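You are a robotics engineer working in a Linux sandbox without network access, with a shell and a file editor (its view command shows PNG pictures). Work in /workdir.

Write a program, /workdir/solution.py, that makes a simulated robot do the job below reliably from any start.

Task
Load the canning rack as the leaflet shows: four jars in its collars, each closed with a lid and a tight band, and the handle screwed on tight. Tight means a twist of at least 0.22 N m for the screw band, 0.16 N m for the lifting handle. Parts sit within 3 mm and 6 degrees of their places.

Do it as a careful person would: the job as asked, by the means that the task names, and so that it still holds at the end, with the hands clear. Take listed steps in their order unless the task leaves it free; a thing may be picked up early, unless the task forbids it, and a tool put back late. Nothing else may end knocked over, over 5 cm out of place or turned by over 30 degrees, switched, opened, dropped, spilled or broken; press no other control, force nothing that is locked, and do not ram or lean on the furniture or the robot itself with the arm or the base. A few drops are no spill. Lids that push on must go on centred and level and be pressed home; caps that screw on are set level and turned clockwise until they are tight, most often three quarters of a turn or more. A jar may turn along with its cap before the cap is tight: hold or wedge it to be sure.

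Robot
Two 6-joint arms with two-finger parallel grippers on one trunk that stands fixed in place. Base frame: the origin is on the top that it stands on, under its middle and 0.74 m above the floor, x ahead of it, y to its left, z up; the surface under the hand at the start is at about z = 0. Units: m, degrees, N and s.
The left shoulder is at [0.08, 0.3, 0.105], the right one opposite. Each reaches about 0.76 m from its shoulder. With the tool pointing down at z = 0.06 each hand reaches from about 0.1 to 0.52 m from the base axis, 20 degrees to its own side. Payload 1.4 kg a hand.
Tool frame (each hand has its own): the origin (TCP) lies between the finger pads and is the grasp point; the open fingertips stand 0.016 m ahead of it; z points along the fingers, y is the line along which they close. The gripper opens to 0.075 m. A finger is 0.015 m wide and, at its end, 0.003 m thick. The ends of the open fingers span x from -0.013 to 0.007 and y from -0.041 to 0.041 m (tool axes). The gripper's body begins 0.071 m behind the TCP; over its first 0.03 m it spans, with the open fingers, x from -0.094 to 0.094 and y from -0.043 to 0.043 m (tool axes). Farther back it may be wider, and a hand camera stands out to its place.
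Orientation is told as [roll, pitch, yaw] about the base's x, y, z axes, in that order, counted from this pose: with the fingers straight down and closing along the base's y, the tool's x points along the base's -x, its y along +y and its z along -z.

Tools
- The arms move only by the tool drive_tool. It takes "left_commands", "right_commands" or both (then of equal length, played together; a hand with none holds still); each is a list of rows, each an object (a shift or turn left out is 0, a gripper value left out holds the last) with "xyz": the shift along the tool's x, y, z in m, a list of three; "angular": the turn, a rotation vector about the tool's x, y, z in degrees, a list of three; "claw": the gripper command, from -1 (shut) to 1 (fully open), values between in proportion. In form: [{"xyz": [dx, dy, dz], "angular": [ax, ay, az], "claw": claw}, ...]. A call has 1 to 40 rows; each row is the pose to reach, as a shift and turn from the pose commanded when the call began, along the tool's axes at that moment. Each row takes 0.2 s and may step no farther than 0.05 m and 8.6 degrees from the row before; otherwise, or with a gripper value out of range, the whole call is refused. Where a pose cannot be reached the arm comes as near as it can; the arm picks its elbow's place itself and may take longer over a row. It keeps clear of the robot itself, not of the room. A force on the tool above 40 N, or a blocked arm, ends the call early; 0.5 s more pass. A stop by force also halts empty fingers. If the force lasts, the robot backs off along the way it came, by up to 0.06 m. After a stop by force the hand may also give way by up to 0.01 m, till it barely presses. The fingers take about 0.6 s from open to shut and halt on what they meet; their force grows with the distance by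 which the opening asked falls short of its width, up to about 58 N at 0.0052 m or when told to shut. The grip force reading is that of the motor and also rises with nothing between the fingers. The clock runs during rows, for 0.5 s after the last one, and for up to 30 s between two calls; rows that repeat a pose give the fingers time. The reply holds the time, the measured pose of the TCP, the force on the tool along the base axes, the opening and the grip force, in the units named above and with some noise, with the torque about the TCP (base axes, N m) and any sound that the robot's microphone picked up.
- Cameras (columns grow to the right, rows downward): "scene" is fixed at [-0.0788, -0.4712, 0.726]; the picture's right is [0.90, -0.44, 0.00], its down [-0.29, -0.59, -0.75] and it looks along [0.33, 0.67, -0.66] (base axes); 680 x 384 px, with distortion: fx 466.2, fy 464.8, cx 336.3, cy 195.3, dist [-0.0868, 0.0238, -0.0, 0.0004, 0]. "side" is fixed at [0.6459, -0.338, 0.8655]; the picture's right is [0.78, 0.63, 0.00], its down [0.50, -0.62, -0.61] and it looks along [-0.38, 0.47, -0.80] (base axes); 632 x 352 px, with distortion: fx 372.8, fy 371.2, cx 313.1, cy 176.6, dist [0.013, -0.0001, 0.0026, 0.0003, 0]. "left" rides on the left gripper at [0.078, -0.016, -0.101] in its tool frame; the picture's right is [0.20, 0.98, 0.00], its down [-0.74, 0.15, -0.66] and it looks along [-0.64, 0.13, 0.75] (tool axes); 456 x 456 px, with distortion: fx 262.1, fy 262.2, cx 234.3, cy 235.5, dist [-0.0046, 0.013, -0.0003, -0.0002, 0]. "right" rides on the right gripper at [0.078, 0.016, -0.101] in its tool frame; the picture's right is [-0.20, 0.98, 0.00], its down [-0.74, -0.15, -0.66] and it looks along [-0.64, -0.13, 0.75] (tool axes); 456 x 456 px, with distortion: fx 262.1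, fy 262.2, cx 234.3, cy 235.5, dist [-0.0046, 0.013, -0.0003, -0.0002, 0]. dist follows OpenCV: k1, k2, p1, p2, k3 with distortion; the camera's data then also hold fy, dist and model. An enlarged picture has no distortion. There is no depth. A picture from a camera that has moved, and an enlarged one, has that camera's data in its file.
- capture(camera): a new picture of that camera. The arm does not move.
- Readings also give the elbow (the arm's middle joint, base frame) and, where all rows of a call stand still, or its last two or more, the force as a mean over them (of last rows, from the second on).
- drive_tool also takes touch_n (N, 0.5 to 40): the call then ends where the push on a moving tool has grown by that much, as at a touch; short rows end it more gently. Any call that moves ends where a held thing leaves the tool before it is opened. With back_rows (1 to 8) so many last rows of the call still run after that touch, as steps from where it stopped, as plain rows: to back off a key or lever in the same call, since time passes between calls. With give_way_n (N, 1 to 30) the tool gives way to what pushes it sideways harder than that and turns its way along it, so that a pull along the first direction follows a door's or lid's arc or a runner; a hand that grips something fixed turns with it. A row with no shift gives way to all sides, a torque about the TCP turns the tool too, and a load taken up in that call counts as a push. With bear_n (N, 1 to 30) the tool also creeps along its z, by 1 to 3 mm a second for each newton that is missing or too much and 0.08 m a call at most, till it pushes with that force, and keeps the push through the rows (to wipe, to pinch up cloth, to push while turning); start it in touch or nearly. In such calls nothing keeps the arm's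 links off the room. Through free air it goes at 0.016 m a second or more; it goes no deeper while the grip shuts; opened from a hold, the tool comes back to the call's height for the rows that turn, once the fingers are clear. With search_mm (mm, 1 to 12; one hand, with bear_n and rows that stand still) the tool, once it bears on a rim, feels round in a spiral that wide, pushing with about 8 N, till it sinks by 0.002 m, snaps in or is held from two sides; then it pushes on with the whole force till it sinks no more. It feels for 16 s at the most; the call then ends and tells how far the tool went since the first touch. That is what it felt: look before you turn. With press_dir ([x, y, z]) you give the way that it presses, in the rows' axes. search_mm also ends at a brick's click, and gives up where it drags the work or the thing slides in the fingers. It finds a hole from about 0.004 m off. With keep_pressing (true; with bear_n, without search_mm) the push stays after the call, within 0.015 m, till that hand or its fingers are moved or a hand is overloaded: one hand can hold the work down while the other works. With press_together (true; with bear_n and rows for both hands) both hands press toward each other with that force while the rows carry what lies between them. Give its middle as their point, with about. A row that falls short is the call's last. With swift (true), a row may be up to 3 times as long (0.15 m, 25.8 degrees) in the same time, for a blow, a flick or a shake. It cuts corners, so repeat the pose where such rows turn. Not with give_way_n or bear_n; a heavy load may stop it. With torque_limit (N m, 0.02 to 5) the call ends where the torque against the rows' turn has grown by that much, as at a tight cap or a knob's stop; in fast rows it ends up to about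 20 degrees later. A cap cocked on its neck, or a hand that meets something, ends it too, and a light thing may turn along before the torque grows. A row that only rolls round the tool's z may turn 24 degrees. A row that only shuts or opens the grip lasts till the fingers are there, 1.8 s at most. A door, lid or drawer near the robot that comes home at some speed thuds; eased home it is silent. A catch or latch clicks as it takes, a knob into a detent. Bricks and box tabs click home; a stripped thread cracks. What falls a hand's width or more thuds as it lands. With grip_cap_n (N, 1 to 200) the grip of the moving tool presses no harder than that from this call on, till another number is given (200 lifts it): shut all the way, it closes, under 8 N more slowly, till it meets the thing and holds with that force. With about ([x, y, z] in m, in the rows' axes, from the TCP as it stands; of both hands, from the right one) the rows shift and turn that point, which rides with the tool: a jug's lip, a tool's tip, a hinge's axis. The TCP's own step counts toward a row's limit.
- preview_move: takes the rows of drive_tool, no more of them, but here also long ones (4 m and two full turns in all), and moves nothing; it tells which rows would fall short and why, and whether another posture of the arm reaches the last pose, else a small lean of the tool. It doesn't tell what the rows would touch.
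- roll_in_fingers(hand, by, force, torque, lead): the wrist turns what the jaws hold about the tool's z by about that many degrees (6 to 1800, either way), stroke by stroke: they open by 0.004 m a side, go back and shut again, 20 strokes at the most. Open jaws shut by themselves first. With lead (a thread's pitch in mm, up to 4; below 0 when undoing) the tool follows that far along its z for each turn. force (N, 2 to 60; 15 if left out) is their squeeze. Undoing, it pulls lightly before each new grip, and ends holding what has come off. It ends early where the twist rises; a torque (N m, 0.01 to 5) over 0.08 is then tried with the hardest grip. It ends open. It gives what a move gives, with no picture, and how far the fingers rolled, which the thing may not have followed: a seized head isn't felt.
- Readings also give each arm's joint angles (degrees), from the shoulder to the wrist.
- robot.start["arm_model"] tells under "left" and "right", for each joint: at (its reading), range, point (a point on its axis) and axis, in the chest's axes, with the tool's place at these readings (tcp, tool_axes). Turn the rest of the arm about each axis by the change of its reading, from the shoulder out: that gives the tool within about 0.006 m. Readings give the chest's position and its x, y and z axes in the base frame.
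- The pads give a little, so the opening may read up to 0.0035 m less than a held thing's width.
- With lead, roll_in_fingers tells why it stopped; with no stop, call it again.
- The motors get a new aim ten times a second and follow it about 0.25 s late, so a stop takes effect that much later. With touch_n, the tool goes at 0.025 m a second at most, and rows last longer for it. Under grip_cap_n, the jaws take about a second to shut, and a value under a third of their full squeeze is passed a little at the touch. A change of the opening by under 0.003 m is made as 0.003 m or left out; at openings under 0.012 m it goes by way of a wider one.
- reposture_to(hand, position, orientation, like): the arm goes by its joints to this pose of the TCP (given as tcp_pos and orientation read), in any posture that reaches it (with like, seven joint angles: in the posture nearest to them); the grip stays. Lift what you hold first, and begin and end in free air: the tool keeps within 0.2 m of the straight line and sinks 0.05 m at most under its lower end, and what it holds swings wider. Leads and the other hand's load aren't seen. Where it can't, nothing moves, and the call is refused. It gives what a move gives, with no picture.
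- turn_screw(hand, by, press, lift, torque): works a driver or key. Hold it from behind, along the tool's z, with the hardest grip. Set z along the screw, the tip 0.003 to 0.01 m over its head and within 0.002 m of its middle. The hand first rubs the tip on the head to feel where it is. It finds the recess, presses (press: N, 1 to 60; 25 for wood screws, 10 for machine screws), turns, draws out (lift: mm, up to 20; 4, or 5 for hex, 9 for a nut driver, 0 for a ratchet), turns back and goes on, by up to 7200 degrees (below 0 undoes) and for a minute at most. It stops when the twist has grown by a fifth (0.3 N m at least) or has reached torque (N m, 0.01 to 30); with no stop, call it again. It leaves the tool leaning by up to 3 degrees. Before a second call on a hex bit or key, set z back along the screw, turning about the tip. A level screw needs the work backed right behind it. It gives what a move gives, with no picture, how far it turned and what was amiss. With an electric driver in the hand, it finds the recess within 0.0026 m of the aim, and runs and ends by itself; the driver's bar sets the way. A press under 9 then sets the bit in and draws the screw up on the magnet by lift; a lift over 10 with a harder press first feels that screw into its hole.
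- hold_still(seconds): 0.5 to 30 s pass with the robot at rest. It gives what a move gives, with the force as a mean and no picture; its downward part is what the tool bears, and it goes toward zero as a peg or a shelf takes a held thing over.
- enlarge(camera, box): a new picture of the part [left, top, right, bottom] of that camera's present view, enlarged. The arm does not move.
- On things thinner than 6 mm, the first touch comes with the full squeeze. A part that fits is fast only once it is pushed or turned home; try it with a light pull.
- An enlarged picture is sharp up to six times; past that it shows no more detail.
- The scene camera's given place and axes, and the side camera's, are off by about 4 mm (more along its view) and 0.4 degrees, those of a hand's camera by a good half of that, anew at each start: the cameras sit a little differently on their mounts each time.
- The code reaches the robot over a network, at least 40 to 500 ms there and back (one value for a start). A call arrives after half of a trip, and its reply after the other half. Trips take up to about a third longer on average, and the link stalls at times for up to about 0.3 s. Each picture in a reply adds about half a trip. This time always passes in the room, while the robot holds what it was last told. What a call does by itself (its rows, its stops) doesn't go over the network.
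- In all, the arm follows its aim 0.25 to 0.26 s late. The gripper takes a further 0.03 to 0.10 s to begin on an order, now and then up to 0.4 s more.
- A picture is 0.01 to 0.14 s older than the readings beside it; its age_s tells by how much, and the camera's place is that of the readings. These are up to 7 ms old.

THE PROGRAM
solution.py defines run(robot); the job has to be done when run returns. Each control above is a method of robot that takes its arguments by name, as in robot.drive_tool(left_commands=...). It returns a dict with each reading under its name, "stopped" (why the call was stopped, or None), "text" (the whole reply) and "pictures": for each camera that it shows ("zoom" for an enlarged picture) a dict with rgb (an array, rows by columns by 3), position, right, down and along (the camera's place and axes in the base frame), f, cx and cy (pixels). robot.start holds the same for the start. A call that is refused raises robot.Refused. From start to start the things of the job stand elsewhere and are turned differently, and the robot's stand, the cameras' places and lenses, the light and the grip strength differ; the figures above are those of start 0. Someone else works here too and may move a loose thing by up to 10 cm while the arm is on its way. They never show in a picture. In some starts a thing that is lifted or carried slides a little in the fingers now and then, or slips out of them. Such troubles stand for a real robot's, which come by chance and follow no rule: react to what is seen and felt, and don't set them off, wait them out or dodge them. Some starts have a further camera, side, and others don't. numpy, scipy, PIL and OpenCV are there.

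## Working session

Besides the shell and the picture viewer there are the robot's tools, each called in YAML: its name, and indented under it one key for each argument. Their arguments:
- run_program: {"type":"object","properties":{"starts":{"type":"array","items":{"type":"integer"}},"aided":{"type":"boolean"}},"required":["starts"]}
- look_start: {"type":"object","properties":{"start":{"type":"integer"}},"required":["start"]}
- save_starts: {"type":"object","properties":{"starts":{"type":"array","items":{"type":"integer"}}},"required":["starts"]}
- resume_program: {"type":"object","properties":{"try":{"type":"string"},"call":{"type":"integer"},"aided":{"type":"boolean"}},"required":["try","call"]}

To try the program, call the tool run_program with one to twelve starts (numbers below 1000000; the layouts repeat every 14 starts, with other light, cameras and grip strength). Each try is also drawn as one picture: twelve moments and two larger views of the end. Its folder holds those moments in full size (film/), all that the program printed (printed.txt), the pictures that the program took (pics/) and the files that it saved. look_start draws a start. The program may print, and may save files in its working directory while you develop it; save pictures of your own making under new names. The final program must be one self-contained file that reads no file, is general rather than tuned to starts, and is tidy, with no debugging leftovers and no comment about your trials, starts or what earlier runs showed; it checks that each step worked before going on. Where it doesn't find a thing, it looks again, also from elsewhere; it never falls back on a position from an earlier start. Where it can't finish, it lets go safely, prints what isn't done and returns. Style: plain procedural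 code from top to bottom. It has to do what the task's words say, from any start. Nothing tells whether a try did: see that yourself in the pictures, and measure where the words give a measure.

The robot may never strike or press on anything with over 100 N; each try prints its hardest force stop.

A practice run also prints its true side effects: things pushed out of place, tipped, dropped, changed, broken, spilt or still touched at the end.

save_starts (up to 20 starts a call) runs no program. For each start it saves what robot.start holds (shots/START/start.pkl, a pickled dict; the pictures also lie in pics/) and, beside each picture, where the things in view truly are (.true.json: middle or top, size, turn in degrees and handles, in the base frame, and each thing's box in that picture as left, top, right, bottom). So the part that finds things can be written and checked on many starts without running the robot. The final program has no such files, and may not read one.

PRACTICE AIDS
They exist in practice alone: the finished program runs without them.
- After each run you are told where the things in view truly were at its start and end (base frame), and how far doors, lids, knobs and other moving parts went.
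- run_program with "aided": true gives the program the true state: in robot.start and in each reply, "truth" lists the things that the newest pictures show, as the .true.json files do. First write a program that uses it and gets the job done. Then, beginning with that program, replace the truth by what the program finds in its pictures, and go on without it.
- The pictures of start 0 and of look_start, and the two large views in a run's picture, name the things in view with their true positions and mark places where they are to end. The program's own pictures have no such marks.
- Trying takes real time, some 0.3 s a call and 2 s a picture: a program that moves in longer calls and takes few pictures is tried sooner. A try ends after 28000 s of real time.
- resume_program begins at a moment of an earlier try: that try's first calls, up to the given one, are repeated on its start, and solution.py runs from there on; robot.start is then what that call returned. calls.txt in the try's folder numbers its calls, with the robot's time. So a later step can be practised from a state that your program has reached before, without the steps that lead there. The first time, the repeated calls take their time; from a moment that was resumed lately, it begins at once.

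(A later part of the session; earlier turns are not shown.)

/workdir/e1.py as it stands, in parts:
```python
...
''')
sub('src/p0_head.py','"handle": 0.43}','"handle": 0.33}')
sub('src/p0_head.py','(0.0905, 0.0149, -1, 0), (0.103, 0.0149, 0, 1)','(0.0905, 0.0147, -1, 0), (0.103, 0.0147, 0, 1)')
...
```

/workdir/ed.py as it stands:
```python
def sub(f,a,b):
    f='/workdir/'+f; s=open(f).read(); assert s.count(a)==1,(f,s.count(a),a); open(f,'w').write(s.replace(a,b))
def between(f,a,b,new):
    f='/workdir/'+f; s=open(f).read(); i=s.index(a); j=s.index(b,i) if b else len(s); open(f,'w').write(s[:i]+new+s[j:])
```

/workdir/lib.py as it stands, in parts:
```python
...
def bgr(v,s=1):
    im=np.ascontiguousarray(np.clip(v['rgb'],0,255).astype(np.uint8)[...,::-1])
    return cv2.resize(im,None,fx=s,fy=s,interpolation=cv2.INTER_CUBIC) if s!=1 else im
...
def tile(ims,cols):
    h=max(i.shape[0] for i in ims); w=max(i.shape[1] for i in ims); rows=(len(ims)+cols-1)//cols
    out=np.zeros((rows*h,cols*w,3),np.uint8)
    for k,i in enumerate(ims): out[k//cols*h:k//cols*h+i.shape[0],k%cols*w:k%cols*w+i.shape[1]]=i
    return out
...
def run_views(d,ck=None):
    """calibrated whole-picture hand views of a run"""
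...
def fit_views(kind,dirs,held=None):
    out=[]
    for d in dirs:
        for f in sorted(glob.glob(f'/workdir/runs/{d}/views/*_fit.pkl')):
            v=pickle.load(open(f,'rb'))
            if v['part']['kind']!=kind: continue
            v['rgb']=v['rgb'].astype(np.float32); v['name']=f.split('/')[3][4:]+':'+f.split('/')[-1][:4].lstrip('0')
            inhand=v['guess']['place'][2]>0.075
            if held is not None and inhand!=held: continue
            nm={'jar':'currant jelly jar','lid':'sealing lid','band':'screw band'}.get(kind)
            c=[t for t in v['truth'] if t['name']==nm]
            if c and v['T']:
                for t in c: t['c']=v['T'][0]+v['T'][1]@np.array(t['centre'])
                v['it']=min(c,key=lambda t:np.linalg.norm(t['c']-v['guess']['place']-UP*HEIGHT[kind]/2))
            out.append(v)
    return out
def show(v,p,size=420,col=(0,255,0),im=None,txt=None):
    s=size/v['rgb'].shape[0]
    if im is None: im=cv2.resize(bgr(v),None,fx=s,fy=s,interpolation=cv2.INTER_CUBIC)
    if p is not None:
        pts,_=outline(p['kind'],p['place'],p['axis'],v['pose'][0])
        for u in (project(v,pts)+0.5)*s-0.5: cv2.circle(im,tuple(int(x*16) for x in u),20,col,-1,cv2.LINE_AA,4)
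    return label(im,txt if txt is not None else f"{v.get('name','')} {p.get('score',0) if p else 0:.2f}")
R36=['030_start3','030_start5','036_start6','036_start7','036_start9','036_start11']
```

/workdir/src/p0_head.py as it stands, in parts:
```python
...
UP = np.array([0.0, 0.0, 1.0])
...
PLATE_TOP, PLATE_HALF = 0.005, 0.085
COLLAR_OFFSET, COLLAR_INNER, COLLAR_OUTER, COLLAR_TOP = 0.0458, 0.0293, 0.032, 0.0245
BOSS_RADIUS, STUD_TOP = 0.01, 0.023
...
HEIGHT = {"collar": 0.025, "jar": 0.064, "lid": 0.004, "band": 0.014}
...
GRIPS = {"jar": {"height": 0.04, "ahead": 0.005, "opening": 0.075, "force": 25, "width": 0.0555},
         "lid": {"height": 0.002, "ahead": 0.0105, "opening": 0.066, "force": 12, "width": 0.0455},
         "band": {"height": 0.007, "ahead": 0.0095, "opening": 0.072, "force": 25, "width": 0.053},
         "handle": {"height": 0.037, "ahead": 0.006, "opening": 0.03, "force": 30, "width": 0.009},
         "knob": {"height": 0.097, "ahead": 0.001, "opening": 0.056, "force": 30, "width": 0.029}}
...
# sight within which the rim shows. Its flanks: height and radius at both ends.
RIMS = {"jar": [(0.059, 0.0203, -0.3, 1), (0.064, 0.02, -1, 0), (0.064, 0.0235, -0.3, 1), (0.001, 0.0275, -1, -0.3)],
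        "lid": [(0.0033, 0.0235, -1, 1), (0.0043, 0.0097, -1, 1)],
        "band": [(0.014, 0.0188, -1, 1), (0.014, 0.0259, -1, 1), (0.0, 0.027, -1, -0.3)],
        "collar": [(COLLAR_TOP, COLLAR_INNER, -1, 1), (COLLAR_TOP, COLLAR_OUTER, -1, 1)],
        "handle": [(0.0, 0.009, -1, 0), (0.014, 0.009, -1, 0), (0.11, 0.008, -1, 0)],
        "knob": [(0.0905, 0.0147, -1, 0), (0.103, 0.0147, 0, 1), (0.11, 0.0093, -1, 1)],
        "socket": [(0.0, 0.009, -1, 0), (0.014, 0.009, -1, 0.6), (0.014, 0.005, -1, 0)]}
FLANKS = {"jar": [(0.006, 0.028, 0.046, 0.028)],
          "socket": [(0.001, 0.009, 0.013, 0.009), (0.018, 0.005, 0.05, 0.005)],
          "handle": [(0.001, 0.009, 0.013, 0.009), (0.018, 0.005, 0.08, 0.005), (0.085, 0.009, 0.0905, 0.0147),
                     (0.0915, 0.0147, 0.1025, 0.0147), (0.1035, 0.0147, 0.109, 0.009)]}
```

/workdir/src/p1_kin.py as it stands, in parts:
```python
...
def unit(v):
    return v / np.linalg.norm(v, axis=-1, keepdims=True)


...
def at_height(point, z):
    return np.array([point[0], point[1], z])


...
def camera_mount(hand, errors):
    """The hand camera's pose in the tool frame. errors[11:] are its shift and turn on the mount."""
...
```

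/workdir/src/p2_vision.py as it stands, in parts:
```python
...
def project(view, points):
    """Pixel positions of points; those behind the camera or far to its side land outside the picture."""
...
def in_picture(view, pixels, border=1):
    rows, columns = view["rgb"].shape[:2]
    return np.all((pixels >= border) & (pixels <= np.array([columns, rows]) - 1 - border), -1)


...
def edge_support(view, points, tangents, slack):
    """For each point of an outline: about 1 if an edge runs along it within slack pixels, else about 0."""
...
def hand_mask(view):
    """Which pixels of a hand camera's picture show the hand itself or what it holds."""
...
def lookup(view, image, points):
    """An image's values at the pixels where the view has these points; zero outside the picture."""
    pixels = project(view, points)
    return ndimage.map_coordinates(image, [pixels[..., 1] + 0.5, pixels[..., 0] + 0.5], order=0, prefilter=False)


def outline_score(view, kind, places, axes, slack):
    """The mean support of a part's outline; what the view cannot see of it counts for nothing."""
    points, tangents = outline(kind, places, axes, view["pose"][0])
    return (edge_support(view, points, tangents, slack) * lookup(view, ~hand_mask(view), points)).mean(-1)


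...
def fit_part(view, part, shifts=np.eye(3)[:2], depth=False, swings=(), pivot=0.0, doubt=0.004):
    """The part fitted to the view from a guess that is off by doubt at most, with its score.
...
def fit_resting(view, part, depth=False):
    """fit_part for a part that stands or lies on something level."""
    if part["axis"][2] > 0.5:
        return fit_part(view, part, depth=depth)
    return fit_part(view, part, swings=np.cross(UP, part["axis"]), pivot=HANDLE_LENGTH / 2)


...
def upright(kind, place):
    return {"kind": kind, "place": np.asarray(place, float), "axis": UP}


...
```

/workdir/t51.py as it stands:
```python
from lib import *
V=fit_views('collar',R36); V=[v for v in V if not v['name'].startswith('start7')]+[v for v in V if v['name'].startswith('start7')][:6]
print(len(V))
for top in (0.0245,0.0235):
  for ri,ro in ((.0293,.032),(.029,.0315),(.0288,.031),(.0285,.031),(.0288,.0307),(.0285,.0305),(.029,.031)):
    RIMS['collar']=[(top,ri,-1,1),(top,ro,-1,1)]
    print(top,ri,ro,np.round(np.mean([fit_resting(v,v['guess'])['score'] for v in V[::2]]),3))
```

View /workdir/tmp/a.png

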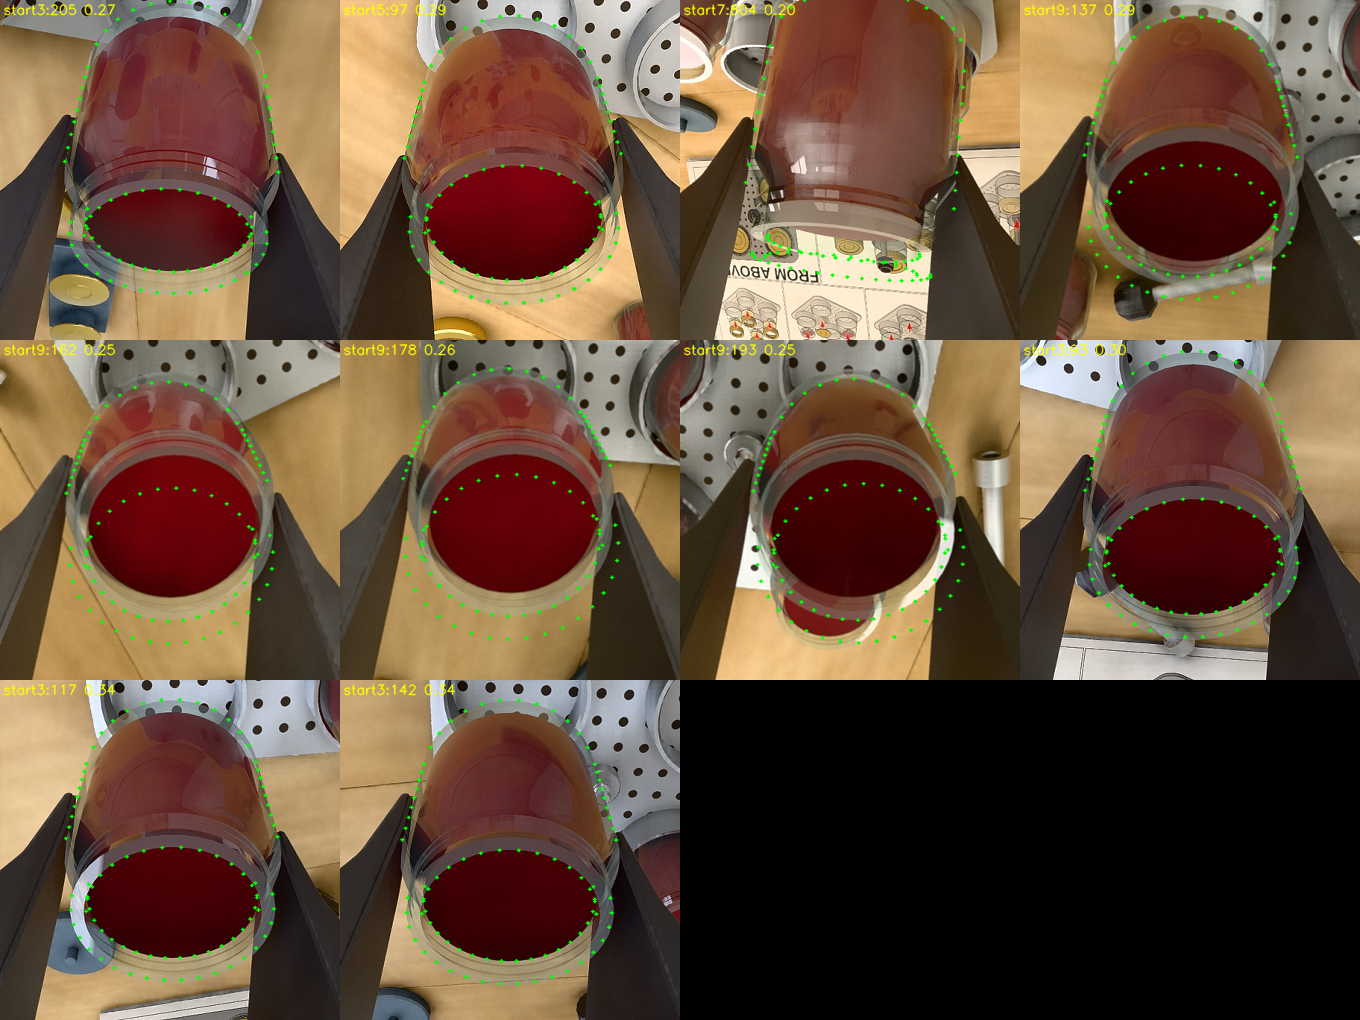

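```bash
cd /workdir && sed -i "s/v\['rgb'\]=v\['rgb'\].astype(np.float32); v\['name'\]=f.split('\/')\[3\]/v.setdefault('held',None); &/" lib.py && python3 t51.py && cat > t53.py <<'EOF'
from lib import *
def fit_held(view, part, closing):
    forward_ = unit(np.cross(closing, UP))
    height = GRIPS[part["kind"]]["height"]
    ahead, down, tip = np.mgrid[-0.008:0.0081:0.002, -0.004:0.0201:0.002, -0.4:0.41:0.08].reshape(3, -1, 1)
    axes = unit(part["axis"] + tip * forward_)
    places = part["place"] + ahead * forward_ - down * UP + (part["axis"] - axes) * height
    scores = outline_score(view, part["kind"], places, axes, 5) - (np.abs(ahead) + np.abs(down) + 0.04 * np.abs(tip))[:, 0]
    fits = [fit_part(view, {**part, "place": places[k], "axis": axes[k]}, depth=True, swings=forward_, pivot=height) for k in np.argsort(-scores)[:3]]
    return max(fits, key=lambda fit: fit["score"])
import time
bad=[]
for kind in ('jar','lid','band'):
  for v in fit_views(kind,R36,True):
    if 'it' not in v: continue
    M=camera_mount(v['hand'],np.zeros(17)); y=(v['pose'][1]@M[1].T)[:,1]
    t0=time.time(); p=fit_held(v,v['guess'],y); t=v['it']
    e=p['place']+p['axis']*HEIGHT[kind]/2-t['c']; e0=v['part']['place']+v['part']['axis']*HEIGHT[kind]/2-t['c']
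    print(f"{kind:4s} {v['name']:12s} old {v['part']['score']:.2f} {np.round(e0*1000,1)} new {p['score']:.2f} {np.round(e*1000,1)} tilt {np.degrees(np.arccos(p['axis'][2])):.1f} true {t['tilt']} slid {np.round((p['place']-v['guess']['place'])*1000,1)} {time.time()-t0:.1f}s")
    if np.abs(e).max()>0.0028 or p['score']<0.27: bad.append(show(v,p,340))
if bad: cv2.imwrite('tmp/a.png',tile(bad[:12],4))
EOF
python3 t53.py
```

```text
29
0.0245 0.0293 0.032 0.396
0.0245 0.029 0.0315 0.403
0.0245 0.0288 0.031 0.506
0.0245 0.0285 0.031 0.557
0.0245 0.0288 0.0307 0.48
0.0245 0.0285 0.0305 0.496
0.0245 0.029 0.031 0.481
0.0235 0.0293 0.032 0.385
0.0235 0.029 0.0315 0.437
0.0235 0.0288 0.031 0.525
0.0235 0.0285 0.031 0.519
0.0235 0.0288 0.0307 0.471
0.0235 0.0285 0.0305 0.468
0.0235 0.029 0.031 0.498
jar  start3:93    old 0.30 [-0.3  1.3 -1. ] new 0.39 [-0.2  0.8  0.8] tilt 7.0 true 0 slid [ 3.5 -0.1  0.2] 0.6s
jar  start3:117   old 0.34 [ 1.3  0.2 -1.4] new 0.40 [ 3.3 -0.8 -2.2] tilt 2.1 true 0 slid [ 5.2 -2.2 -3.7] 0.6s
jar  start3:142   old 0.34 [ 0.7 -0.6 -1.4] new 0.40 [ 4.1 -1.7 -3.2] tilt 2.9 true 1 slid [ 7.  -2.6 -3.4] 0.7s
jar  start3:205   old 0.27 [ 0.6  1.7 -0.8] new 0.38 [ 1.1  3.  -1.1] tilt 10.5 true 0 slid [ 1.6  9.1 -3. ] 0.8s
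jar  start5:97    old 0.29 [-0.3 -0.3 -1. ] new 0.36 [  3.    2.6 -11.4] tilt 8.4 true 0 slid [  6.2   6.8 -10.3] 0.7s
jar  start5:125   old 0.30 [-0.2 -0.2 -0.5] new 0.36 [  1.8   3.1 -10.2] tilt 9.9 true 0 slid [ 4.4  8.4 -9.7] 0.7s
jar  start5:157   old 0.33 [-0.1 -0.3 -1.1] new 0.35 [  3.3  -4.7 -10.8] tilt 5.0 true 0 slid [  4.1  -7.4 -10.5] 0.7s
jar  start5:202   old 0.36 [ 0.2 -0.1 -0.7] new 0.36 [ 3.5  1.7 -2.4] tilt 3.1 true 0 slid [ 5.4  2.6 -2.1] 0.7s
jar  start6:96    old 0.42 [ 2.2  0.9 -1.4] new 0.38 [2.5 1.1 1.6] tilt 8.3 true 1 slid [-2.4 -3.2  3.1] 0.7s
jar  start6:115   old 0.42 [-0.9 -0.8 -0.7] new 0.32 [ 0.1 -1.9  3. ] tilt 17.4 true 0 slid [ 9.1 -5.6  4.7] 0.7s
jar  start6:137   old 0.42 [ 1.3 -0.6 -1.4] new 0.34 [ 0.8 -1.3 -1.1] tilt 7.4 true 0 slid [-1.8 -4.7 -0.4] 0.7s
jar  start6:161   old 0.39 [ 0.2  0.6 -1.7] new 0.34 [ 1.9 -2.1 -9.8] tilt 9.8 true 1 slid [ 2.2 -7.5 -7.8] 0.7s
jar  start7:97    old 0.38 [ 0.1  1.  -1. ] new 0.35 [0.1 0.9 0.8] tilt 8.1 true 0 slid [ 1.3 -4.8  1.6] 0.7s
jar  start7:118   old 0.35 [ 0.2 -1.9 -0.2] new 0.34 [ 1.4 -3.3 -0.1] tilt 6.8 true 0 slid [ 4.9 -5.5 -0.1] 0.7s
jar  start7:804   old 0.20 [ 2.7 -3.   5.8] new 0.37 [ 9.  -7.7 -2. ] tilt 0.4 true 1 slid [11.6 -6.7 -8.4] 0.7s
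jar  start7:832   old 0.38 [-1.1 -0.8  0.4] new 0.41 [ 2.6 -0.7 -1.7] tilt 2.6 true 1 slid [ 5.  -0.1 -2.2] 0.7s
jar  start9:91    old 0.39 [ 0.6 -0.2 -0.4] new 0.39 [ 1.1 -0.6  0.7] tilt 7.9 true 0 slid [ 5.2  0.7 -0.8] 0.7s
jar  start9:116   old 0.44 [ 0.7  0.  -0.9] new 0.38 [ 5.1 -0.1 -4.8] tilt 1.9 true 0 slid [ 7.7 -0.6 -5. ] 0.7s
jar  start9:137   old 0.29 [ 3.6 -0.3  1.9] new 0.38 [ 0.5 -0.1  0.2] tilt 8.4 true 1 slid [ 3.3  0.  -4.3] 0.5s
jar  start9:162   old 0.25 [0.2 2.5 4.8] new 0.43 [ 4.6  8.6 -3.4] tilt 21.6 true 3 slid [ 12.   19.6 -10.3] 0.5s
jar  start9:178   old 0.26 [ 0.1 -1.8  9.5] new 0.46 [-0.5  0.9 -1.8] tilt 4.5 true 2 slid [ -0.1   4.6 -12.5] 0.6s
jar  start9:193   old 0.25 [ 1.3 -0.1  6.6] new 0.44 [-0.5  1.6  4.8] tilt 12.6 true 1 slid [ 0.8 -7.  -3.9] 0.7s
jar  start9:209   old 0.33 [-1.8 -0.2  5.1] new 0.47 [ 0.4  1.2 -1.7] tilt 4.8 true 2 slid [ 3.  -0.1 -8.4] 0.6s
jar  start11:95   old 0.39 [-2.5  0.  -1.4] new 0.38 [-1.  -1.6 -2.6] tilt 2.7 true 1 slid [ 3.9 -3.8 -1.3] 0.5s
jar  start11:122  old 0.43 [ 1.3  0.1 -1. ] new 0.37 [ 3.9 -1.2 -2. ] tilt 2.8 true 0 slid [ 4.9 -2.3 -1.8] 0.6s
jar  start11:147  old 0.34 [6.1 0.1 0.6] new 0.43 [ 9.1 -1.4  2.5] tilt 6.6 true 0 slid [ 2.4 -0.1  1.8] 0.5s
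jar  start11:172  old 0.45 [-0.7  0.8  0. ] new 0.42 [-0.8  0.4  2. ] tilt 6.5 true 0 slid [4.  0.4 1.2] 0.5s
lid  start3:233   old 0.44 [-1.1  0.   1.4] new 0.53 [ 0.4  0.9 -1.9] tilt 2.8 true 0 slid [ 0.   0.3 -2.2] 0.4s
lid  start3:261   old 0.33 [ 2.2 -0.7 -2.6] new 0.49 [-0.4  0.4  2. ] tilt 0.8 true 1 slid [-1.6  1.7  2.2] 0.5s
lid  start3:274   old 0.40 [ 0.2 -0.4  1.2] new 0.45 [ 1.8 -0.1 -2.4] tilt 2.7 true 1 slid [ 0.  -0.1  0.3] 0.5s
lid  start3:287   old 0.37 [-0.4 -0.5  0.6] new 0.49 [ 0.6 -1.9 -3.1] tilt 3.1 true 1 slid [ 1.1 -1.9 -4.4] 0.5s
lid  start3:300   old 0.38 [ 0.6 -0.8  0.7] new 0.48 [ 1.7  0.4 -2.8] tilt 3.0 true 1 slid [ 1.1  1.4 -3.2] 0.5s
lid  start3:337   old 0.44 [-0.2  0.9  1.2] new 0.52 [ 2.   0.9 -2.7] tilt 2.9 true 0 slid [ 1.3  0.3 -2.2] 0.5s
lid  start3:363   old 0.43 [-1.1  1.8  1.4] new 0.51 [-1.8  1.7  1.7] tilt 1.7 true 1 slid [-0.7  0.7  1.1] 0.5s
lid  start3:376   old 0.44 [-0.1  2.3  0.6] new 0.52 [ 0.6  2.9 -1.5] tilt 1.4 true 0 slid [ 1.2  1.1 -2.9] 0.4s
lid  start3:389   old 0.37 [0.1 2.1 0.3] new 0.50 [ 1.1  1.7 -2.3] tilt 2.4 true 0 slid [ 0.7 -0.2 -2.2] 0.4s
lid  start3:400   old 0.43 [-0.6  1.1  0.4] new 0.49 [ 0.1  2.5 -2.7] tilt 2.3 true 1 slid [ 1.1  1.7 -3.7] 0.4s
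lid  start3:436   old 0.34 [ 0.1 -0.1  0.6] new 0.52 [ 0.3 -0.6 -0.5] tilt 1.6 true 0 slid [-0.  -0.7  0.2] 0.4s
lid  start3:462   old 0.37 [-0.7  3.   1.8] new 0.47 [ 2.5 -1.4 -7.4] tilt 7.8 true 0 slid [ 2.9 -4.  -8.7] 0.4s
lid  start3:475   old 0.42 [0.1 0.2 0.6] new 0.51 [-0.3  1.5 -2.3] tilt 1.5 true 0 slid [-0.3  2.1 -3.7] 0.4s
lid  start3:485   old 0.42 [0.5 1.  0.3] new 0.55 [ 0.3  1.5 -0.9] tilt 2.2 true 1 slid [ 0.1 -0.9 -2.3] 0.5s
lid  start3:498   old 0.39 [1.1 0.6 0.5] new 0.47 [ 1.2  0.8 -1. ] tilt 1.6 true 1 slid [-0.  -0.2 -1.5] 0.4s
lid  start3:531   old 0.45 [-0.8  1.3  1.9] new 0.55 [-0.1  1.9 -0.3] tilt 1.5 true 1 slid [ 0.2 -0.4  0.6] 0.4s
lid  start5:228   old 0.45 [-0.8 -1.2  3.4] new 0.48 [ 0.5  2.2 -2.8] tilt 5.2 true 1 slid [-0.2  1.6 -4.8] 0.4s
lid  start5:237   old 0.41 [-1.9 -0.8  2.8] new 0.51 [-0.4  0.4 -0.8] tilt 2.8 true 1 slid [ 1.6  1.2 -3.5] 0.4s
lid  start5:472   old 0.44 [-0.8 -0.5  1.9] new 0.50 [ 0.4  1.2 -2. ] tilt 3.1 true 1 slid [ 0.8  1.3 -2.2] 0.4s
lid  start5:485   old 0.43 [-1.5 -0.5  0.6] new 0.51 [ 0.1  0.2 -2.7] tilt 2.5 true 1 slid [ 1.8  0.6 -3.5] 0.5s
lid  start5:495   old 0.44 [-0.1 -0.6  1.5] new 0.53 [ 0.1  0.5 -0.8] tilt 1.4 true 1 slid [ 0.1  1.3 -2.5] 0.4s
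lid  start5:504   old 0.39 [-2.3  0.3  1.5] new 0.46 [ 1.7  0.1 -5.1] tilt 5.2 true 1 slid [ 3.1 -0.1 -5.4] 0.4s
lid  start5:536   old 0.45 [-1.1 -0.2  2. ] new 0.57 [-0.1  0.7 -0.7] tilt 2.4 true 1 slid [ 0.8 -0.  -1.4] 0.4s
lid  start6:188   old 0.56 [-0.  -1.8  0.1] new 0.55 [ 0.7 -3.  -1.9] tilt 1.8 true 0 slid [ 1.5 -0.7 -1.6] 0.4s
lid  start6:214   old 0.45 [-2.1 -0.4  1.4] new 0.49 [ 1.5 -2.  -4.9] tilt 5.5 true 1 slid [ 3.4 -0.9 -5.4] 0.4s
lid  start6:234   old 0.53 [1.6 0.4 0.3] new 0.54 [ 1.7 -0.  -0.3] tilt 0.6 true 0 slid [ 0.9  0.1 -0.2] 0.5s
lid  start6:271   old 0.47 [-1.1  0.5  0.8] new 0.49 [-0.8  0.3  0.3] tilt 1.4 true 0 slid [-0.6  0.5 -1. ] 0.4s
lid  start9:236   old 0.51 [-0.5  0.6  0.9] new 0.52 [-1.   0.5  1.6] tilt 0.7 true 1 slid [-0.2 -0.1  1.4] 0.5s
lid  start9:260   old 0.45 [-0.3  0.3  1.4] new 0.45 [0.3 0.3 0.5] tilt 1.0 true 1 slid [-1.1  0.2  0.5] 0.5s
lid  start9:284   old 0.43 [1.1 0.8 0.2] new 0.48 [ 3.5  0.3 -4.6] tilt 6.0 true 1 slid [ 2.7  0.2 -4.7] 0.4s
lid  start9:307   old 0.49 [-0.7  0.1  1.2] new 0.50 [ 0.5  0.6 -0.7] tilt 2.2 true 0 slid [-0.6  0.  -0.2] 0.4s
lid  start11:196  old 0.45 [-0.4  0.6  0.8] new 0.46 [ 2.5 -0.6 -3.7] tilt 3.9 true 1 slid [ 1.8 -0.3 -2.6] 0.4s
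lid  start11:224  old 0.44 [-0.1  0.4  1.3] new 0.44 [-0.1  0.4  1.2] tilt 0.7 true 1 slid [-1.2  0.7  1.8] 0.4s
lid  start11:236  old 0.49 [-0.1  1.7  1.8] new 0.50 [-0.3  2.   2.2] tilt 0.5 true 1 slid [-0.3  0.5  0.8] 0.5s
lid  start11:250  old 0.50 [-1.2  0.1  0.5] new 0.50 [-1.   0.2  0.2] tilt 0.6 true 1 slid [ 0.4 -0.  -0.8] 0.5s
lid  start11:262  old 0.56 [-0.1  1.1  1.2] new 0.55 [-0.1  0.5  0.5] tilt 1.0 true 1 slid [ 0.1 -0.7 -0.8] 0.5s
lid  start11:301  old 0.51 [-1.   0.4  1.7] new 0.53 [-0.7  0.3  1.2] tilt 0.7 true 1 slid [-0.5  0.2  1.9] 0.5s
lid  start11:314  old 0.47 [-0.5  1.   2.1] new 0.49 [0.3 0.3 0.8] tilt 1.4 true 1 slid [ 0.7 -0.7 -1.1] 0.5s
lid  start11:328  old 0.49 [-0.9 -0.6  1.7] new 0.52 [ 0.3 -0.1 -0.1] tilt 1.8 true 1 slid [ 1.5  0.6 -2.3] 0.5s
lid  start11:341  old 0.53 [-0.6  1.1  1.9] new 0.55 [-0.3  0.1  0.5] tilt 1.4 true 1 slid [ 0.2 -0.7 -0.8] 0.5s
lid  start11:375  old 0.51 [0.7 0.3 1.1] new 0.53 [ 1.7  1.8 -1.6] tilt 2.9 true 0 slid [-0.3  0.4 -3.1] 0.5s
lid  start11:446  old 0.48 [-0.6 -1.   0.6] new 0.49 [-0.2 -0.5 -0.4] tilt 1.0 true 1 slid [-0.3  0.3 -0.9] 0.5s
lid  start11:470  old 0.54 [0.2 0.5 1.3] new 0.54 [0.7 0.5 0.6] tilt 0.5 true 1 slid [-0.5  0.4  0.5] 0.5s
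band start3:558   old 0.53 [1.1 2.2 0. ] new 0.60 [ 1.3  3.  -0.4] tilt 0.1 true 1 slid [-1.4  2.3 -0.7] 0.7s
band start3:571   old 0.53 [ 0.5  2.4 -0.5] new 0.63 [ 0.3  2.2 -0.3] tilt 0.2 true 1 slid [-0.3 -0.3  0.2] 0.7s
band start3:584   old 0.51 [-1.   1.7  0.3] new 0.60 [-1.   1.6  0.4] tilt 0.1 true 1 slid [-0.   0.  -0.1] 0.7s
band start3:656   old 0.53 [-0.5  0.6 -0.6] new 0.66 [ 0.1  0.9 -1.4] tilt 1.0 true 0 slid [ 0.7  0.7 -0.7] 0.7s
band start3:729   old 0.51 [ 0.5  0.6 -0.9] new 0.61 [ 1.1  0.4 -1.7] tilt 0.8 true 0 slid [-0.5 -0.3 -0.6] 0.7s
band start3:840   old 0.54 [ 0.2  1.5 -0.6] new 0.65 [ 0.6  1.8 -1.2] tilt 1.2 true 0 slid [-0.2  0.9 -0.2] 0.7s
band start6:298   old 0.60 [-1.   1.7 -0. ] new 0.62 [-0.6  2.  -0.4] tilt 0.4 true 0 slid [-0.2  0.6 -1.5] 0.7s
band start6:375   old 0.54 [-0.8 -1.   0.1] new 0.57 [-0.5 -1.1 -0.4] tilt 0.7 true 0 slid [ 0.7 -0.2  0.8] 0.7s
band start6:440   old 0.52 [-0.2  1.2 -0.6] new 0.54 [-0.2  0.5 -1.4] tilt 0.9 true 0 slid [ 0.1 -0.7  0.4] 0.7s
band start6:623   old 0.25 [ 3.8 -4.4  6.4] new 0.58 [ 0.2 -2.1  0.2] tilt 14.0 true 14 slid [-2.  -0.2 -1.3] 0.7s
band start9:335   old 0.60 [ 3.5  0.6 -0.6] new 0.61 [ 3.7  0.7 -0.6] tilt 0.6 true 0 slid [ 0.9  0.3 -0.1] 0.7s
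band start9:420   old 0.57 [ 1.2  0.9 -0.8] new 0.58 [ 1.5  0.9 -1.2] tilt 0.6 true 0 slid [ 1.1  0.1 -0.3] 0.7s
band start9:489   old 0.55 [ 0.1 -0.4  0.1] new 0.60 [ 1.3 -0.5 -1.4] tilt 1.7 true 1 slid [ 1.5 -0.3 -6. ] 0.7s
band start9:577   old 0.59 [ 1.  -0.1 -0.7] new 0.60 [ 1.6  0.2 -1.4] tilt 1.4 true 0 slid [ 0.5  0.3 -0.8] 0.6s
band start11:501  old 0.59 [-1.6 -0.1 -0.2] new 0.64 [-1.4 -0.4 -1. ] tilt 1.5 true 0 slid [ 0.2 -0.  -2.8] 0.7s
band start11:601  old 0.59 [ 0.2 -0.2 -0.6] new 0.61 [ 0.5  0.1 -1.2] tilt 0.6 true 0 slid [-0.7 -0.1 -1.4] 0.6s
band start11:720  old 0.59 [ 1.1  0.2 -0.3] new 0.66 [ 1.7  0.2 -1.1] tilt 1.1 true 0 slid [ 0.3  0.2 -1.4] 0.7s
band start11:843  old 0.58 [ 0.   0.7 -0.3] new 0.62 [ 0.5  1.3 -1.2] tilt 1.2 true 0 slid [-1.4 -0.8 -1.5] 0.6s
```

```bash
cd /workdir && python3 - <<'EOF'
from ed import *
sub('src/p0_head.py','0.0458, 0.0293, 0.032, 0.0245','0.0458, 0.0285, 0.031, 0.0245')
EOF
cat > t54.py <<'EOF'
from lib import *
V=[v for v in fit_views('jar',R36,True) if 'it' in v]
# where do the edges lie? scan rims (height, radius) at the true pose, near and far side
import matplotlib; matplotlib.use('Agg')
EOF
cat > t54.py <<'EOF'
from lib import *
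V=[v for v in fit_views('jar',R36,True) if 'it' in v and v['it']['tilt']<=1 and v['part']['score']>0.28 and np.abs(v['part']['place']+UP*0.032-v['it']['c']).max()<0.002]
print(len(V))
H=np.arange(-0.002,0.068,0.0005); R=np.arange(0.016,0.031,0.00025); ims=[]
for lo,hi in ((-1,-0.6),(-0.6,0),(0,0.6),(0.6,1)):
    M=np.zeros((len(H),len(R)))
    for v in V:
        p=at_height(v['part']['place'],v['it']['c'][2]-0.032-0.0008)
        off=unit((p-v['pose'][0])*[1,1,0]); side=np.cross(UP,off)
        ang=np.arange(0,2*np.pi,0.08); ang=ang[(np.cos(ang)>=lo)&(np.cos(ang)<=hi)]
        out=np.cos(ang)[:,None]*off+np.sin(ang)[:,None]*side
        pts=p+H[:,None,None,None]*UP+R[None,:,None,None]*out
        M+=(edge_support(v,pts,np.broadcast_to(np.cross(UP,out),pts.shape),1.5)*lookup(v,~hand_mask(v),pts)).mean(-1)
    M/=len(V); pk=(M==ndimage.maximum_filter(M,7))&(M>0.2)
    print((lo,hi),sorted([(round(H[i]*1000,1),round(R[j]*1000,2),round(M[i,j],2)) for i,j in zip(*np.nonzero(pk))],key=lambda x:-x[2])[:8])
    ims.append(cv2.resize(cv2.applyColorMap(np.clip(M[::-1]*300,0,255).astype(np.uint8),cv2.COLORMAP_INFERNO),None,fx=4,fy=5,interpolation=cv2.INTER_NEAREST))
cv2.imwrite('tmp/a.png',tile(ims,4))
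EOF
python3 t54.py | sed 's/np.float64//g'; python3 - <<'EOF'
import sys; sys.path.insert(0,'/workdir')
from lib import *
V={v['name']:v for v in fit_views('jar',R36,True)}
ims=[]
for n in ('start7:804','start11:147','start9:178'):
    v=V[n]; p=upright('jar',v['it']['c']-UP*0.032); ims.append(show(v,p,450,txt=n))
cv2.imwrite('/workdir/tmp/b.png',tile(ims,3))
EOF
```

```text
17
(-1, -0.6) [((5.5), (25.5), (0.71)), ((64.0), (20.0), (0.5)), ((54.5), (22.75), (0.49)), ((57.0), (20.25), (0.45)), ((1.5), (27.5), (0.44)), ((60.0), (22.0), (0.44)), ((6.5), (16.75), (0.37)), ((67.5), (26.75), (0.27))]
(-0.6, 0) [((4.0), (25.5), (0.57)), ((7.0), (25.75), (0.57)), ((3.5), (28.0), (0.49)), ((21.5), (20.75), (0.37)), ((24.5), (20.75), (0.37)), ((19.0), (28.25), (0.31)), ((-1.0), (22.0), (0.27)), ((4.0), (22.5), (0.27))]
(0, 0.6) [((59.0), (20.25), (0.27)), ((64.5), (20.5), (0.25)), ((64.5), (17.75), (0.22))]
(0.6, 1) [((59.0), (22.5), (0.56)), ((60.0), (21.25), (0.56)), ((64.0), (16.75), (0.55)), ((60.5), (23.75), (0.5)), ((63.5), (21.0), (0.5)), ((64.5), (20.0), (0.5)), ((66.0), (18.25), (0.5)), ((63.0), (25.5), (0.33))]
```

View /workdir/tmp/b.png

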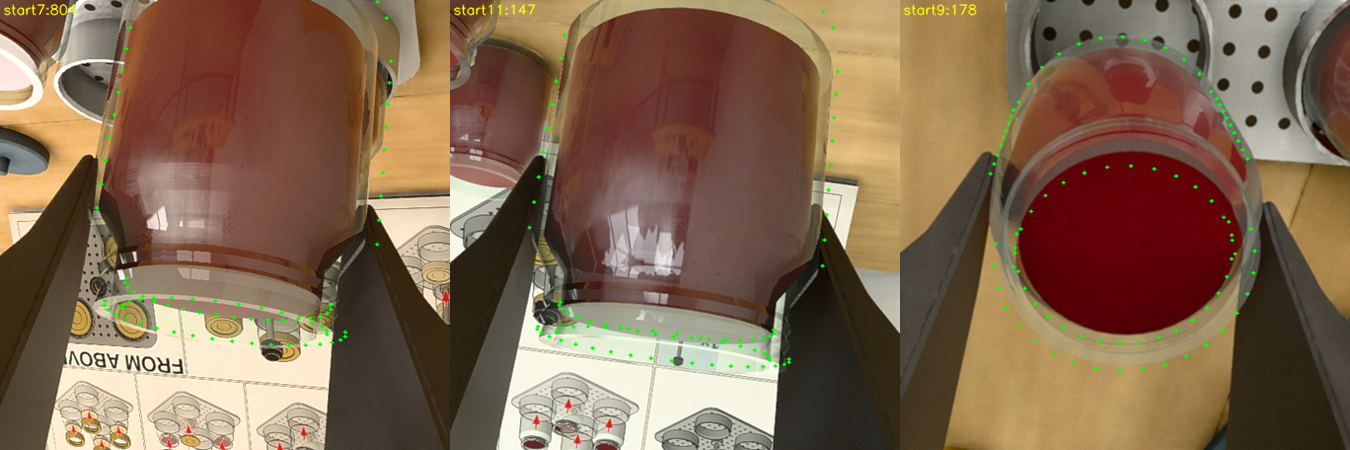

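```bash
cd /workdir && cat t34.py | head -40; cat > t55.py <<'EOF'
from lib import *
import multiprocessing as mp
H=[v for v in fit_views('jar',R36,True) if 'it' in v]
T=[v for v in fit_views('jar',R36,False) if 'it' in v and v['it']['tilt']<3][::2]
def wide(view, part, closing):
    forward_ = unit(np.cross(closing, UP))
    ahead, down = np.mgrid[-0.006:0.0061:0.002, -0.004:0.0201:0.002].reshape(2, -1, 1)
    places = part["place"] + ahead * forward_ - down * UP
    scores = outline_score(view, part["kind"], places, part['axis'], 5)
    return fit_part(view, {**part, "place": places[scores.argmax()]}, depth=True)
R0=list(RIMS['jar']); F0=list(FLANKS['jar'])
VAR={'old':(R0,F0),
 'foot':(R0+[(0.005,0.0255,-1,-0.2)],F0),
 'foot+flank':(R0+[(0.005,0.0255,-1,-0.2)],F0+[(0.008,0.0255,0.045,0.0255)]),
 'foot+flank+sh':(R0+[(0.005,0.0255,-1,-0.2),(0.0575,0.0203,-1,-0.3)],F0+[(0.008,0.0255,0.045,0.0255),(0.049,0.025,0.054,0.0215)]),
 'jelly':(R0[:3]+[(0.005,0.0255,-1,-0.2),(0.0575,0.0203,-1,-0.3)],[(0.008,0.0255,0.045,0.0255),(0.049,0.025,0.054,0.0215)])}
def job(n):
    RIMS['jar'],FLANKS['jar']=VAR[n]; out=[n]
    E=[];S=[]
    for v in H:
        M=camera_mount(v['hand'],np.zeros(17)); y=(v['pose'][1]@M[1].T)[:,1]
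        a=fit_part(v,v['guess'],depth=True); b=wide(v,v['guess'],y); p=b if b['score']>a['score']+0.04 else a
        e=(p['place']+p['axis']*0.032-v['it']['c'])*1000; E.append(e); S.append(p['score'])
        if np.abs(e).max()>2.8: out.append(f"   {v['name']} {a['score']:.2f} {b['score']:.2f} {np.round(e,1)}")
    out.append(f"hand: med {np.round(np.median(np.abs(E),0),1)} mean {np.round(np.mean(E,0),1)} score min {min(S):.2f} med {np.median(S):.2f}")
    P=[fit_resting(v,v['guess']) for v in T]; E=[(p['place']+UP*0.032-v['it']['c'])*1000 for p,v in zip(P,T)]; S=[p['score'] for p in P]
    out.append(f"table: med {np.round(np.median(np.abs(E),0),1)} max {np.round(np.max(np.abs(E),0),1)} score low {np.round(np.sort(S)[:4],2)} med {np.median(S):.2f}")
    return '\n'.join(out)
with mp.Pool(2) as P: print(*P.map(job,VAR),sep='\n')
EOF
python3 t55.py
```

```text
from lib import *
import time
from multiprocessing import Pool
NAME={'jar':'currant jelly jar','lid':'sealing lid','band':'screw band','handle':'lifting handle'}
def centre(p): return p['place']+p['axis']*(.055 if p['kind']=='handle' else 0)
def job(f):
    D=load(f); B={h:bench_chroma([v for v in D['views'] if v['hand']==h]) for h in HANDS}; out=[]
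    T=[t for v in D['views']+D['close'] for t in v['truth']]; t0=time.time()
    for i,v in enumerate(D['views']+D['close']):
        if v.get('zoom'): continue
        c=colours_of(v,B[v['hand']])
        for p in find_round_parts(v,c)+find_handle(v,c):
            t=min([t for t in T if t['name']==NAME[p['kind']]],key=lambda t:np.hypot(*(t['c']-centre(p))[:2]))
            d=centre(p)-v['pose'][0]
            out.append(dict(p,f=f,i=i,close=i>=len(D['views']),err=np.hypot(*(t['c']-centre(p))[:2]),t=tuple(t['centre']),off=np.degrees(np.arctan2(np.hypot(*d[:2]),-d[2]))))
    return out,(time.time()-t0)/33
if __name__=='__main__':
    R=Pool(os.cpu_count()).map(job,FILES) if (os:=__import__('os')) else 0
    print([round(r[1],1) for r in R]); O=sum([r[0] for r in R],[]); pickle.dump(O,open('tmp/det.pkl','wb'))
    for k in NAME:
        good=[o for o in O if o['kind']==k and o['err']<0.012]; bad=[o for o in O if o['kind']==k and o['err']>=0.012]
        best={}
        for o in good:
            if not o['close']: key=(o['f'],tuple(np.round(np.array(o['t'][:2])/.02))); best[key]=max(best.get(key,0),o['score'])
        print(k,'survey things',len(best),'lowest best',np.sort(list(best.values()))[:8].round(2),'close',len([o for o in good if o['close']]),'err50/90/max',np.percentile([o['err']*1000 for o in good],[50,90,100]).round(1))
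        print('   false',len(bad),np.sort([o['score'] for o in bad])[::-1][:14].round(2))
old
   start7:804 0.20 0.28 [ 6.1 -4.1 -8.6]
   start9:162 0.25 0.28 [0.2 2.5 4.8]
   start11:147 0.34 0.32 [6.1 0.1 0.6]
hand: med [0.7 0.6 0.9] mean [ 0.5  0.  -0.9] score min 0.25 med 0.40
table: med [0.9 0.7 0. ] max [3.2 3.7 0. ] score low [0.23 0.23 0.23 0.24] med 0.58
foot
   start7:804 0.18 0.34 [ 1.8 -3.7 -0.4]
   start9:137 0.32 0.36 [-0.9 -0.5  4.6]
   start9:162 0.25 0.33 [ 0.   1.4 -3.9]
   start11:147 0.39 0.38 [ 5.4 -0.4  0.6]
hand: med [0.7 0.6 1.1] mean [ 0.4 -0.1 -0.8] score min 0.32 med 0.45
table: med [0.7 0.7 0. ] max [4.2 4.8 0. ] score low [0.24 0.26 0.27 0.28] med 0.56
foot+flank
   start7:804 0.18 0.34 [ 1.7 -3.6 -0.4]
   start9:162 0.25 0.26 [-1.3 -0.1  4.6]
   start9:209 0.40 0.40 [-1.9 -0.3  5.4]
   start11:147 0.37 0.35 [ 5.9 -0.   0.4]
hand: med [0.7 0.5 1. ] mean [ 0.3 -0.1 -0.5] score min 0.25 med 0.44
table: med [0.7 0.7 0. ] max [3.4 6.5 0. ] score low [0.25 0.28 0.29 0.29] med 0.57
foot+flank+sh
   start7:804 0.23 0.31 [ 1.9 -3.8 -0.6]
   start9:162 0.22 0.32 [-0.3  1.4 -3.9]
   start9:209 0.42 0.39 [-1.8  0.2  5.1]
   start11:147 0.36 0.36 [ 5.5 -0.1  0.5]
hand: med [0.6 0.6 1. ] mean [ 0.4 -0.  -0.8] score min 0.31 med 0.43
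table: med [0.9 0.7 0. ] max [3.7 3.5 0. ] score low [0.26 0.28 0.29 0.29] med 0.54
jelly
   start7:804 0.24 0.34 [ 8.  -7.2 -1.9]
   start9:137 0.34 0.38 [-0.   0.1  5.3]
   start9:209 0.39 0.45 [-4.8 -1.2  4. ]
   start11:147 0.39 0.37 [ 5.5 -0.1  0.5]
hand: med [0.7 0.6 0.8] mean [ 0.3 -0.4 -0.3] score min 0.34 med 0.45
table: med [0.8 0.7 0. ] max [5.2 3.6 0. ] score low [0.26 0.27 0.27 0.27] med 0.56
```

```bash
cd /workdir && python3 - <<'EOF'
from ed import *
sub('src/p0_head.py','''(0.064, 0.0235, -0.3, 1), (0.001, 0.0275, -1, -0.3)],''','''(0.064, 0.0235, -0.3, 1), (0.001, 0.0275, -1, -0.3),
                (0.005, 0.0255, -1, -0.2), (0.0575, 0.0203, -1, -0.3)],''')
sub('src/p0_head.py','''FLANKS = {"jar": [(0.006, 0.028, 0.046, 0.028)],''','''FLANKS = {"jar": [(0.006, 0.028, 0.046, 0.028), (0.008, 0.0255, 0.045, 0.0255), (0.049, 0.025, 0.054, 0.0215)],''')
EOF
python3 t34.py 2>&1 | tail -9; cat > t56.py <<'EOF'
from lib import *
w,D,V=run_views('036_start7')
c=D['T'][0]+D['T'][1]@np.array([0.362,0.303,0.028]); ims=[]; keep=[]
for v in V:
    n=int(v['name'].split(':')[1].split('_')[0])
    u=project(v,c)
    if in_picture(v,u,40) and not hand_mask(v)[int(u[1]),int(u[0])] and np.linalg.norm(c-v['pose'][0])<0.36: keep.append(v)
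keep=keep[-14:]
print([v['name'] for v in keep]); pickle.dump((keep,w['chroma'],c),open('tmp/toppled.pkl','wb'))
for v in keep[:8]:
    u=project(v,c).astype(int); im=np.pad(bgr(v),((70,70),(70,70),(0,0)))[u[1]:u[1]+140,u[0]:u[0]+140]; ims.append(cv2.resize(im,(320,320),interpolation=cv2.INTER_CUBIC))
cv2.imwrite('tmp/a.png',tile(ims,4))
EOF
python3 t56.py
```

```text
[1.0, 1.0, 0.9, 0.9, 0.9, 0.8, 1.0, 0.9, 0.8, 0.8, 0.7]
jar survey things 43 lowest best [0.37 0.41 0.43 0.43 0.44 0.47 0.48 0.51] close 81 err50/90/max [1.4 2.9 6.2]
   false 0 []
lid survey things 44 lowest best [0.49 0.59 0.6  0.6  0.62 0.63 0.63 0.64] close 102 err50/90/max [1.2 2.8 6.7]
   false 235 [0.62 0.62 0.6  0.59 0.59 0.58 0.58 0.58 0.58 0.57 0.57 0.57 0.57 0.57]
band survey things 43 lowest best [0.47 0.48 0.61 0.63 0.66 0.66 0.68 0.69] close 105 err50/90/max [1.4 3.4 8.3]
   false 98 [0.55 0.55 0.51 0.51 0.51 0.51 0.49 0.49 0.49 0.49 0.49 0.48 0.48 0.48]
handle survey things 11 lowest best [0.45 0.47 0.52 0.55 0.56 0.56 0.62 0.62] close 20 err50/90/max [1.8 3.3 4.7]
   false 0 []
['036_start7:1131_left', '036_start7:1133_left', '036_start7:1143_left', '036_start7:1176_left', '036_start7:1178_left', '036_start7:1180_left', '036_start7:1186_left', '036_start7:1188_left', '036_start7:1222_left', '036_start7:1233_left', '036_start7:1267_left', '036_start7:1269_left', '036_start7:1271_left', '036_start7:1279_left']
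```

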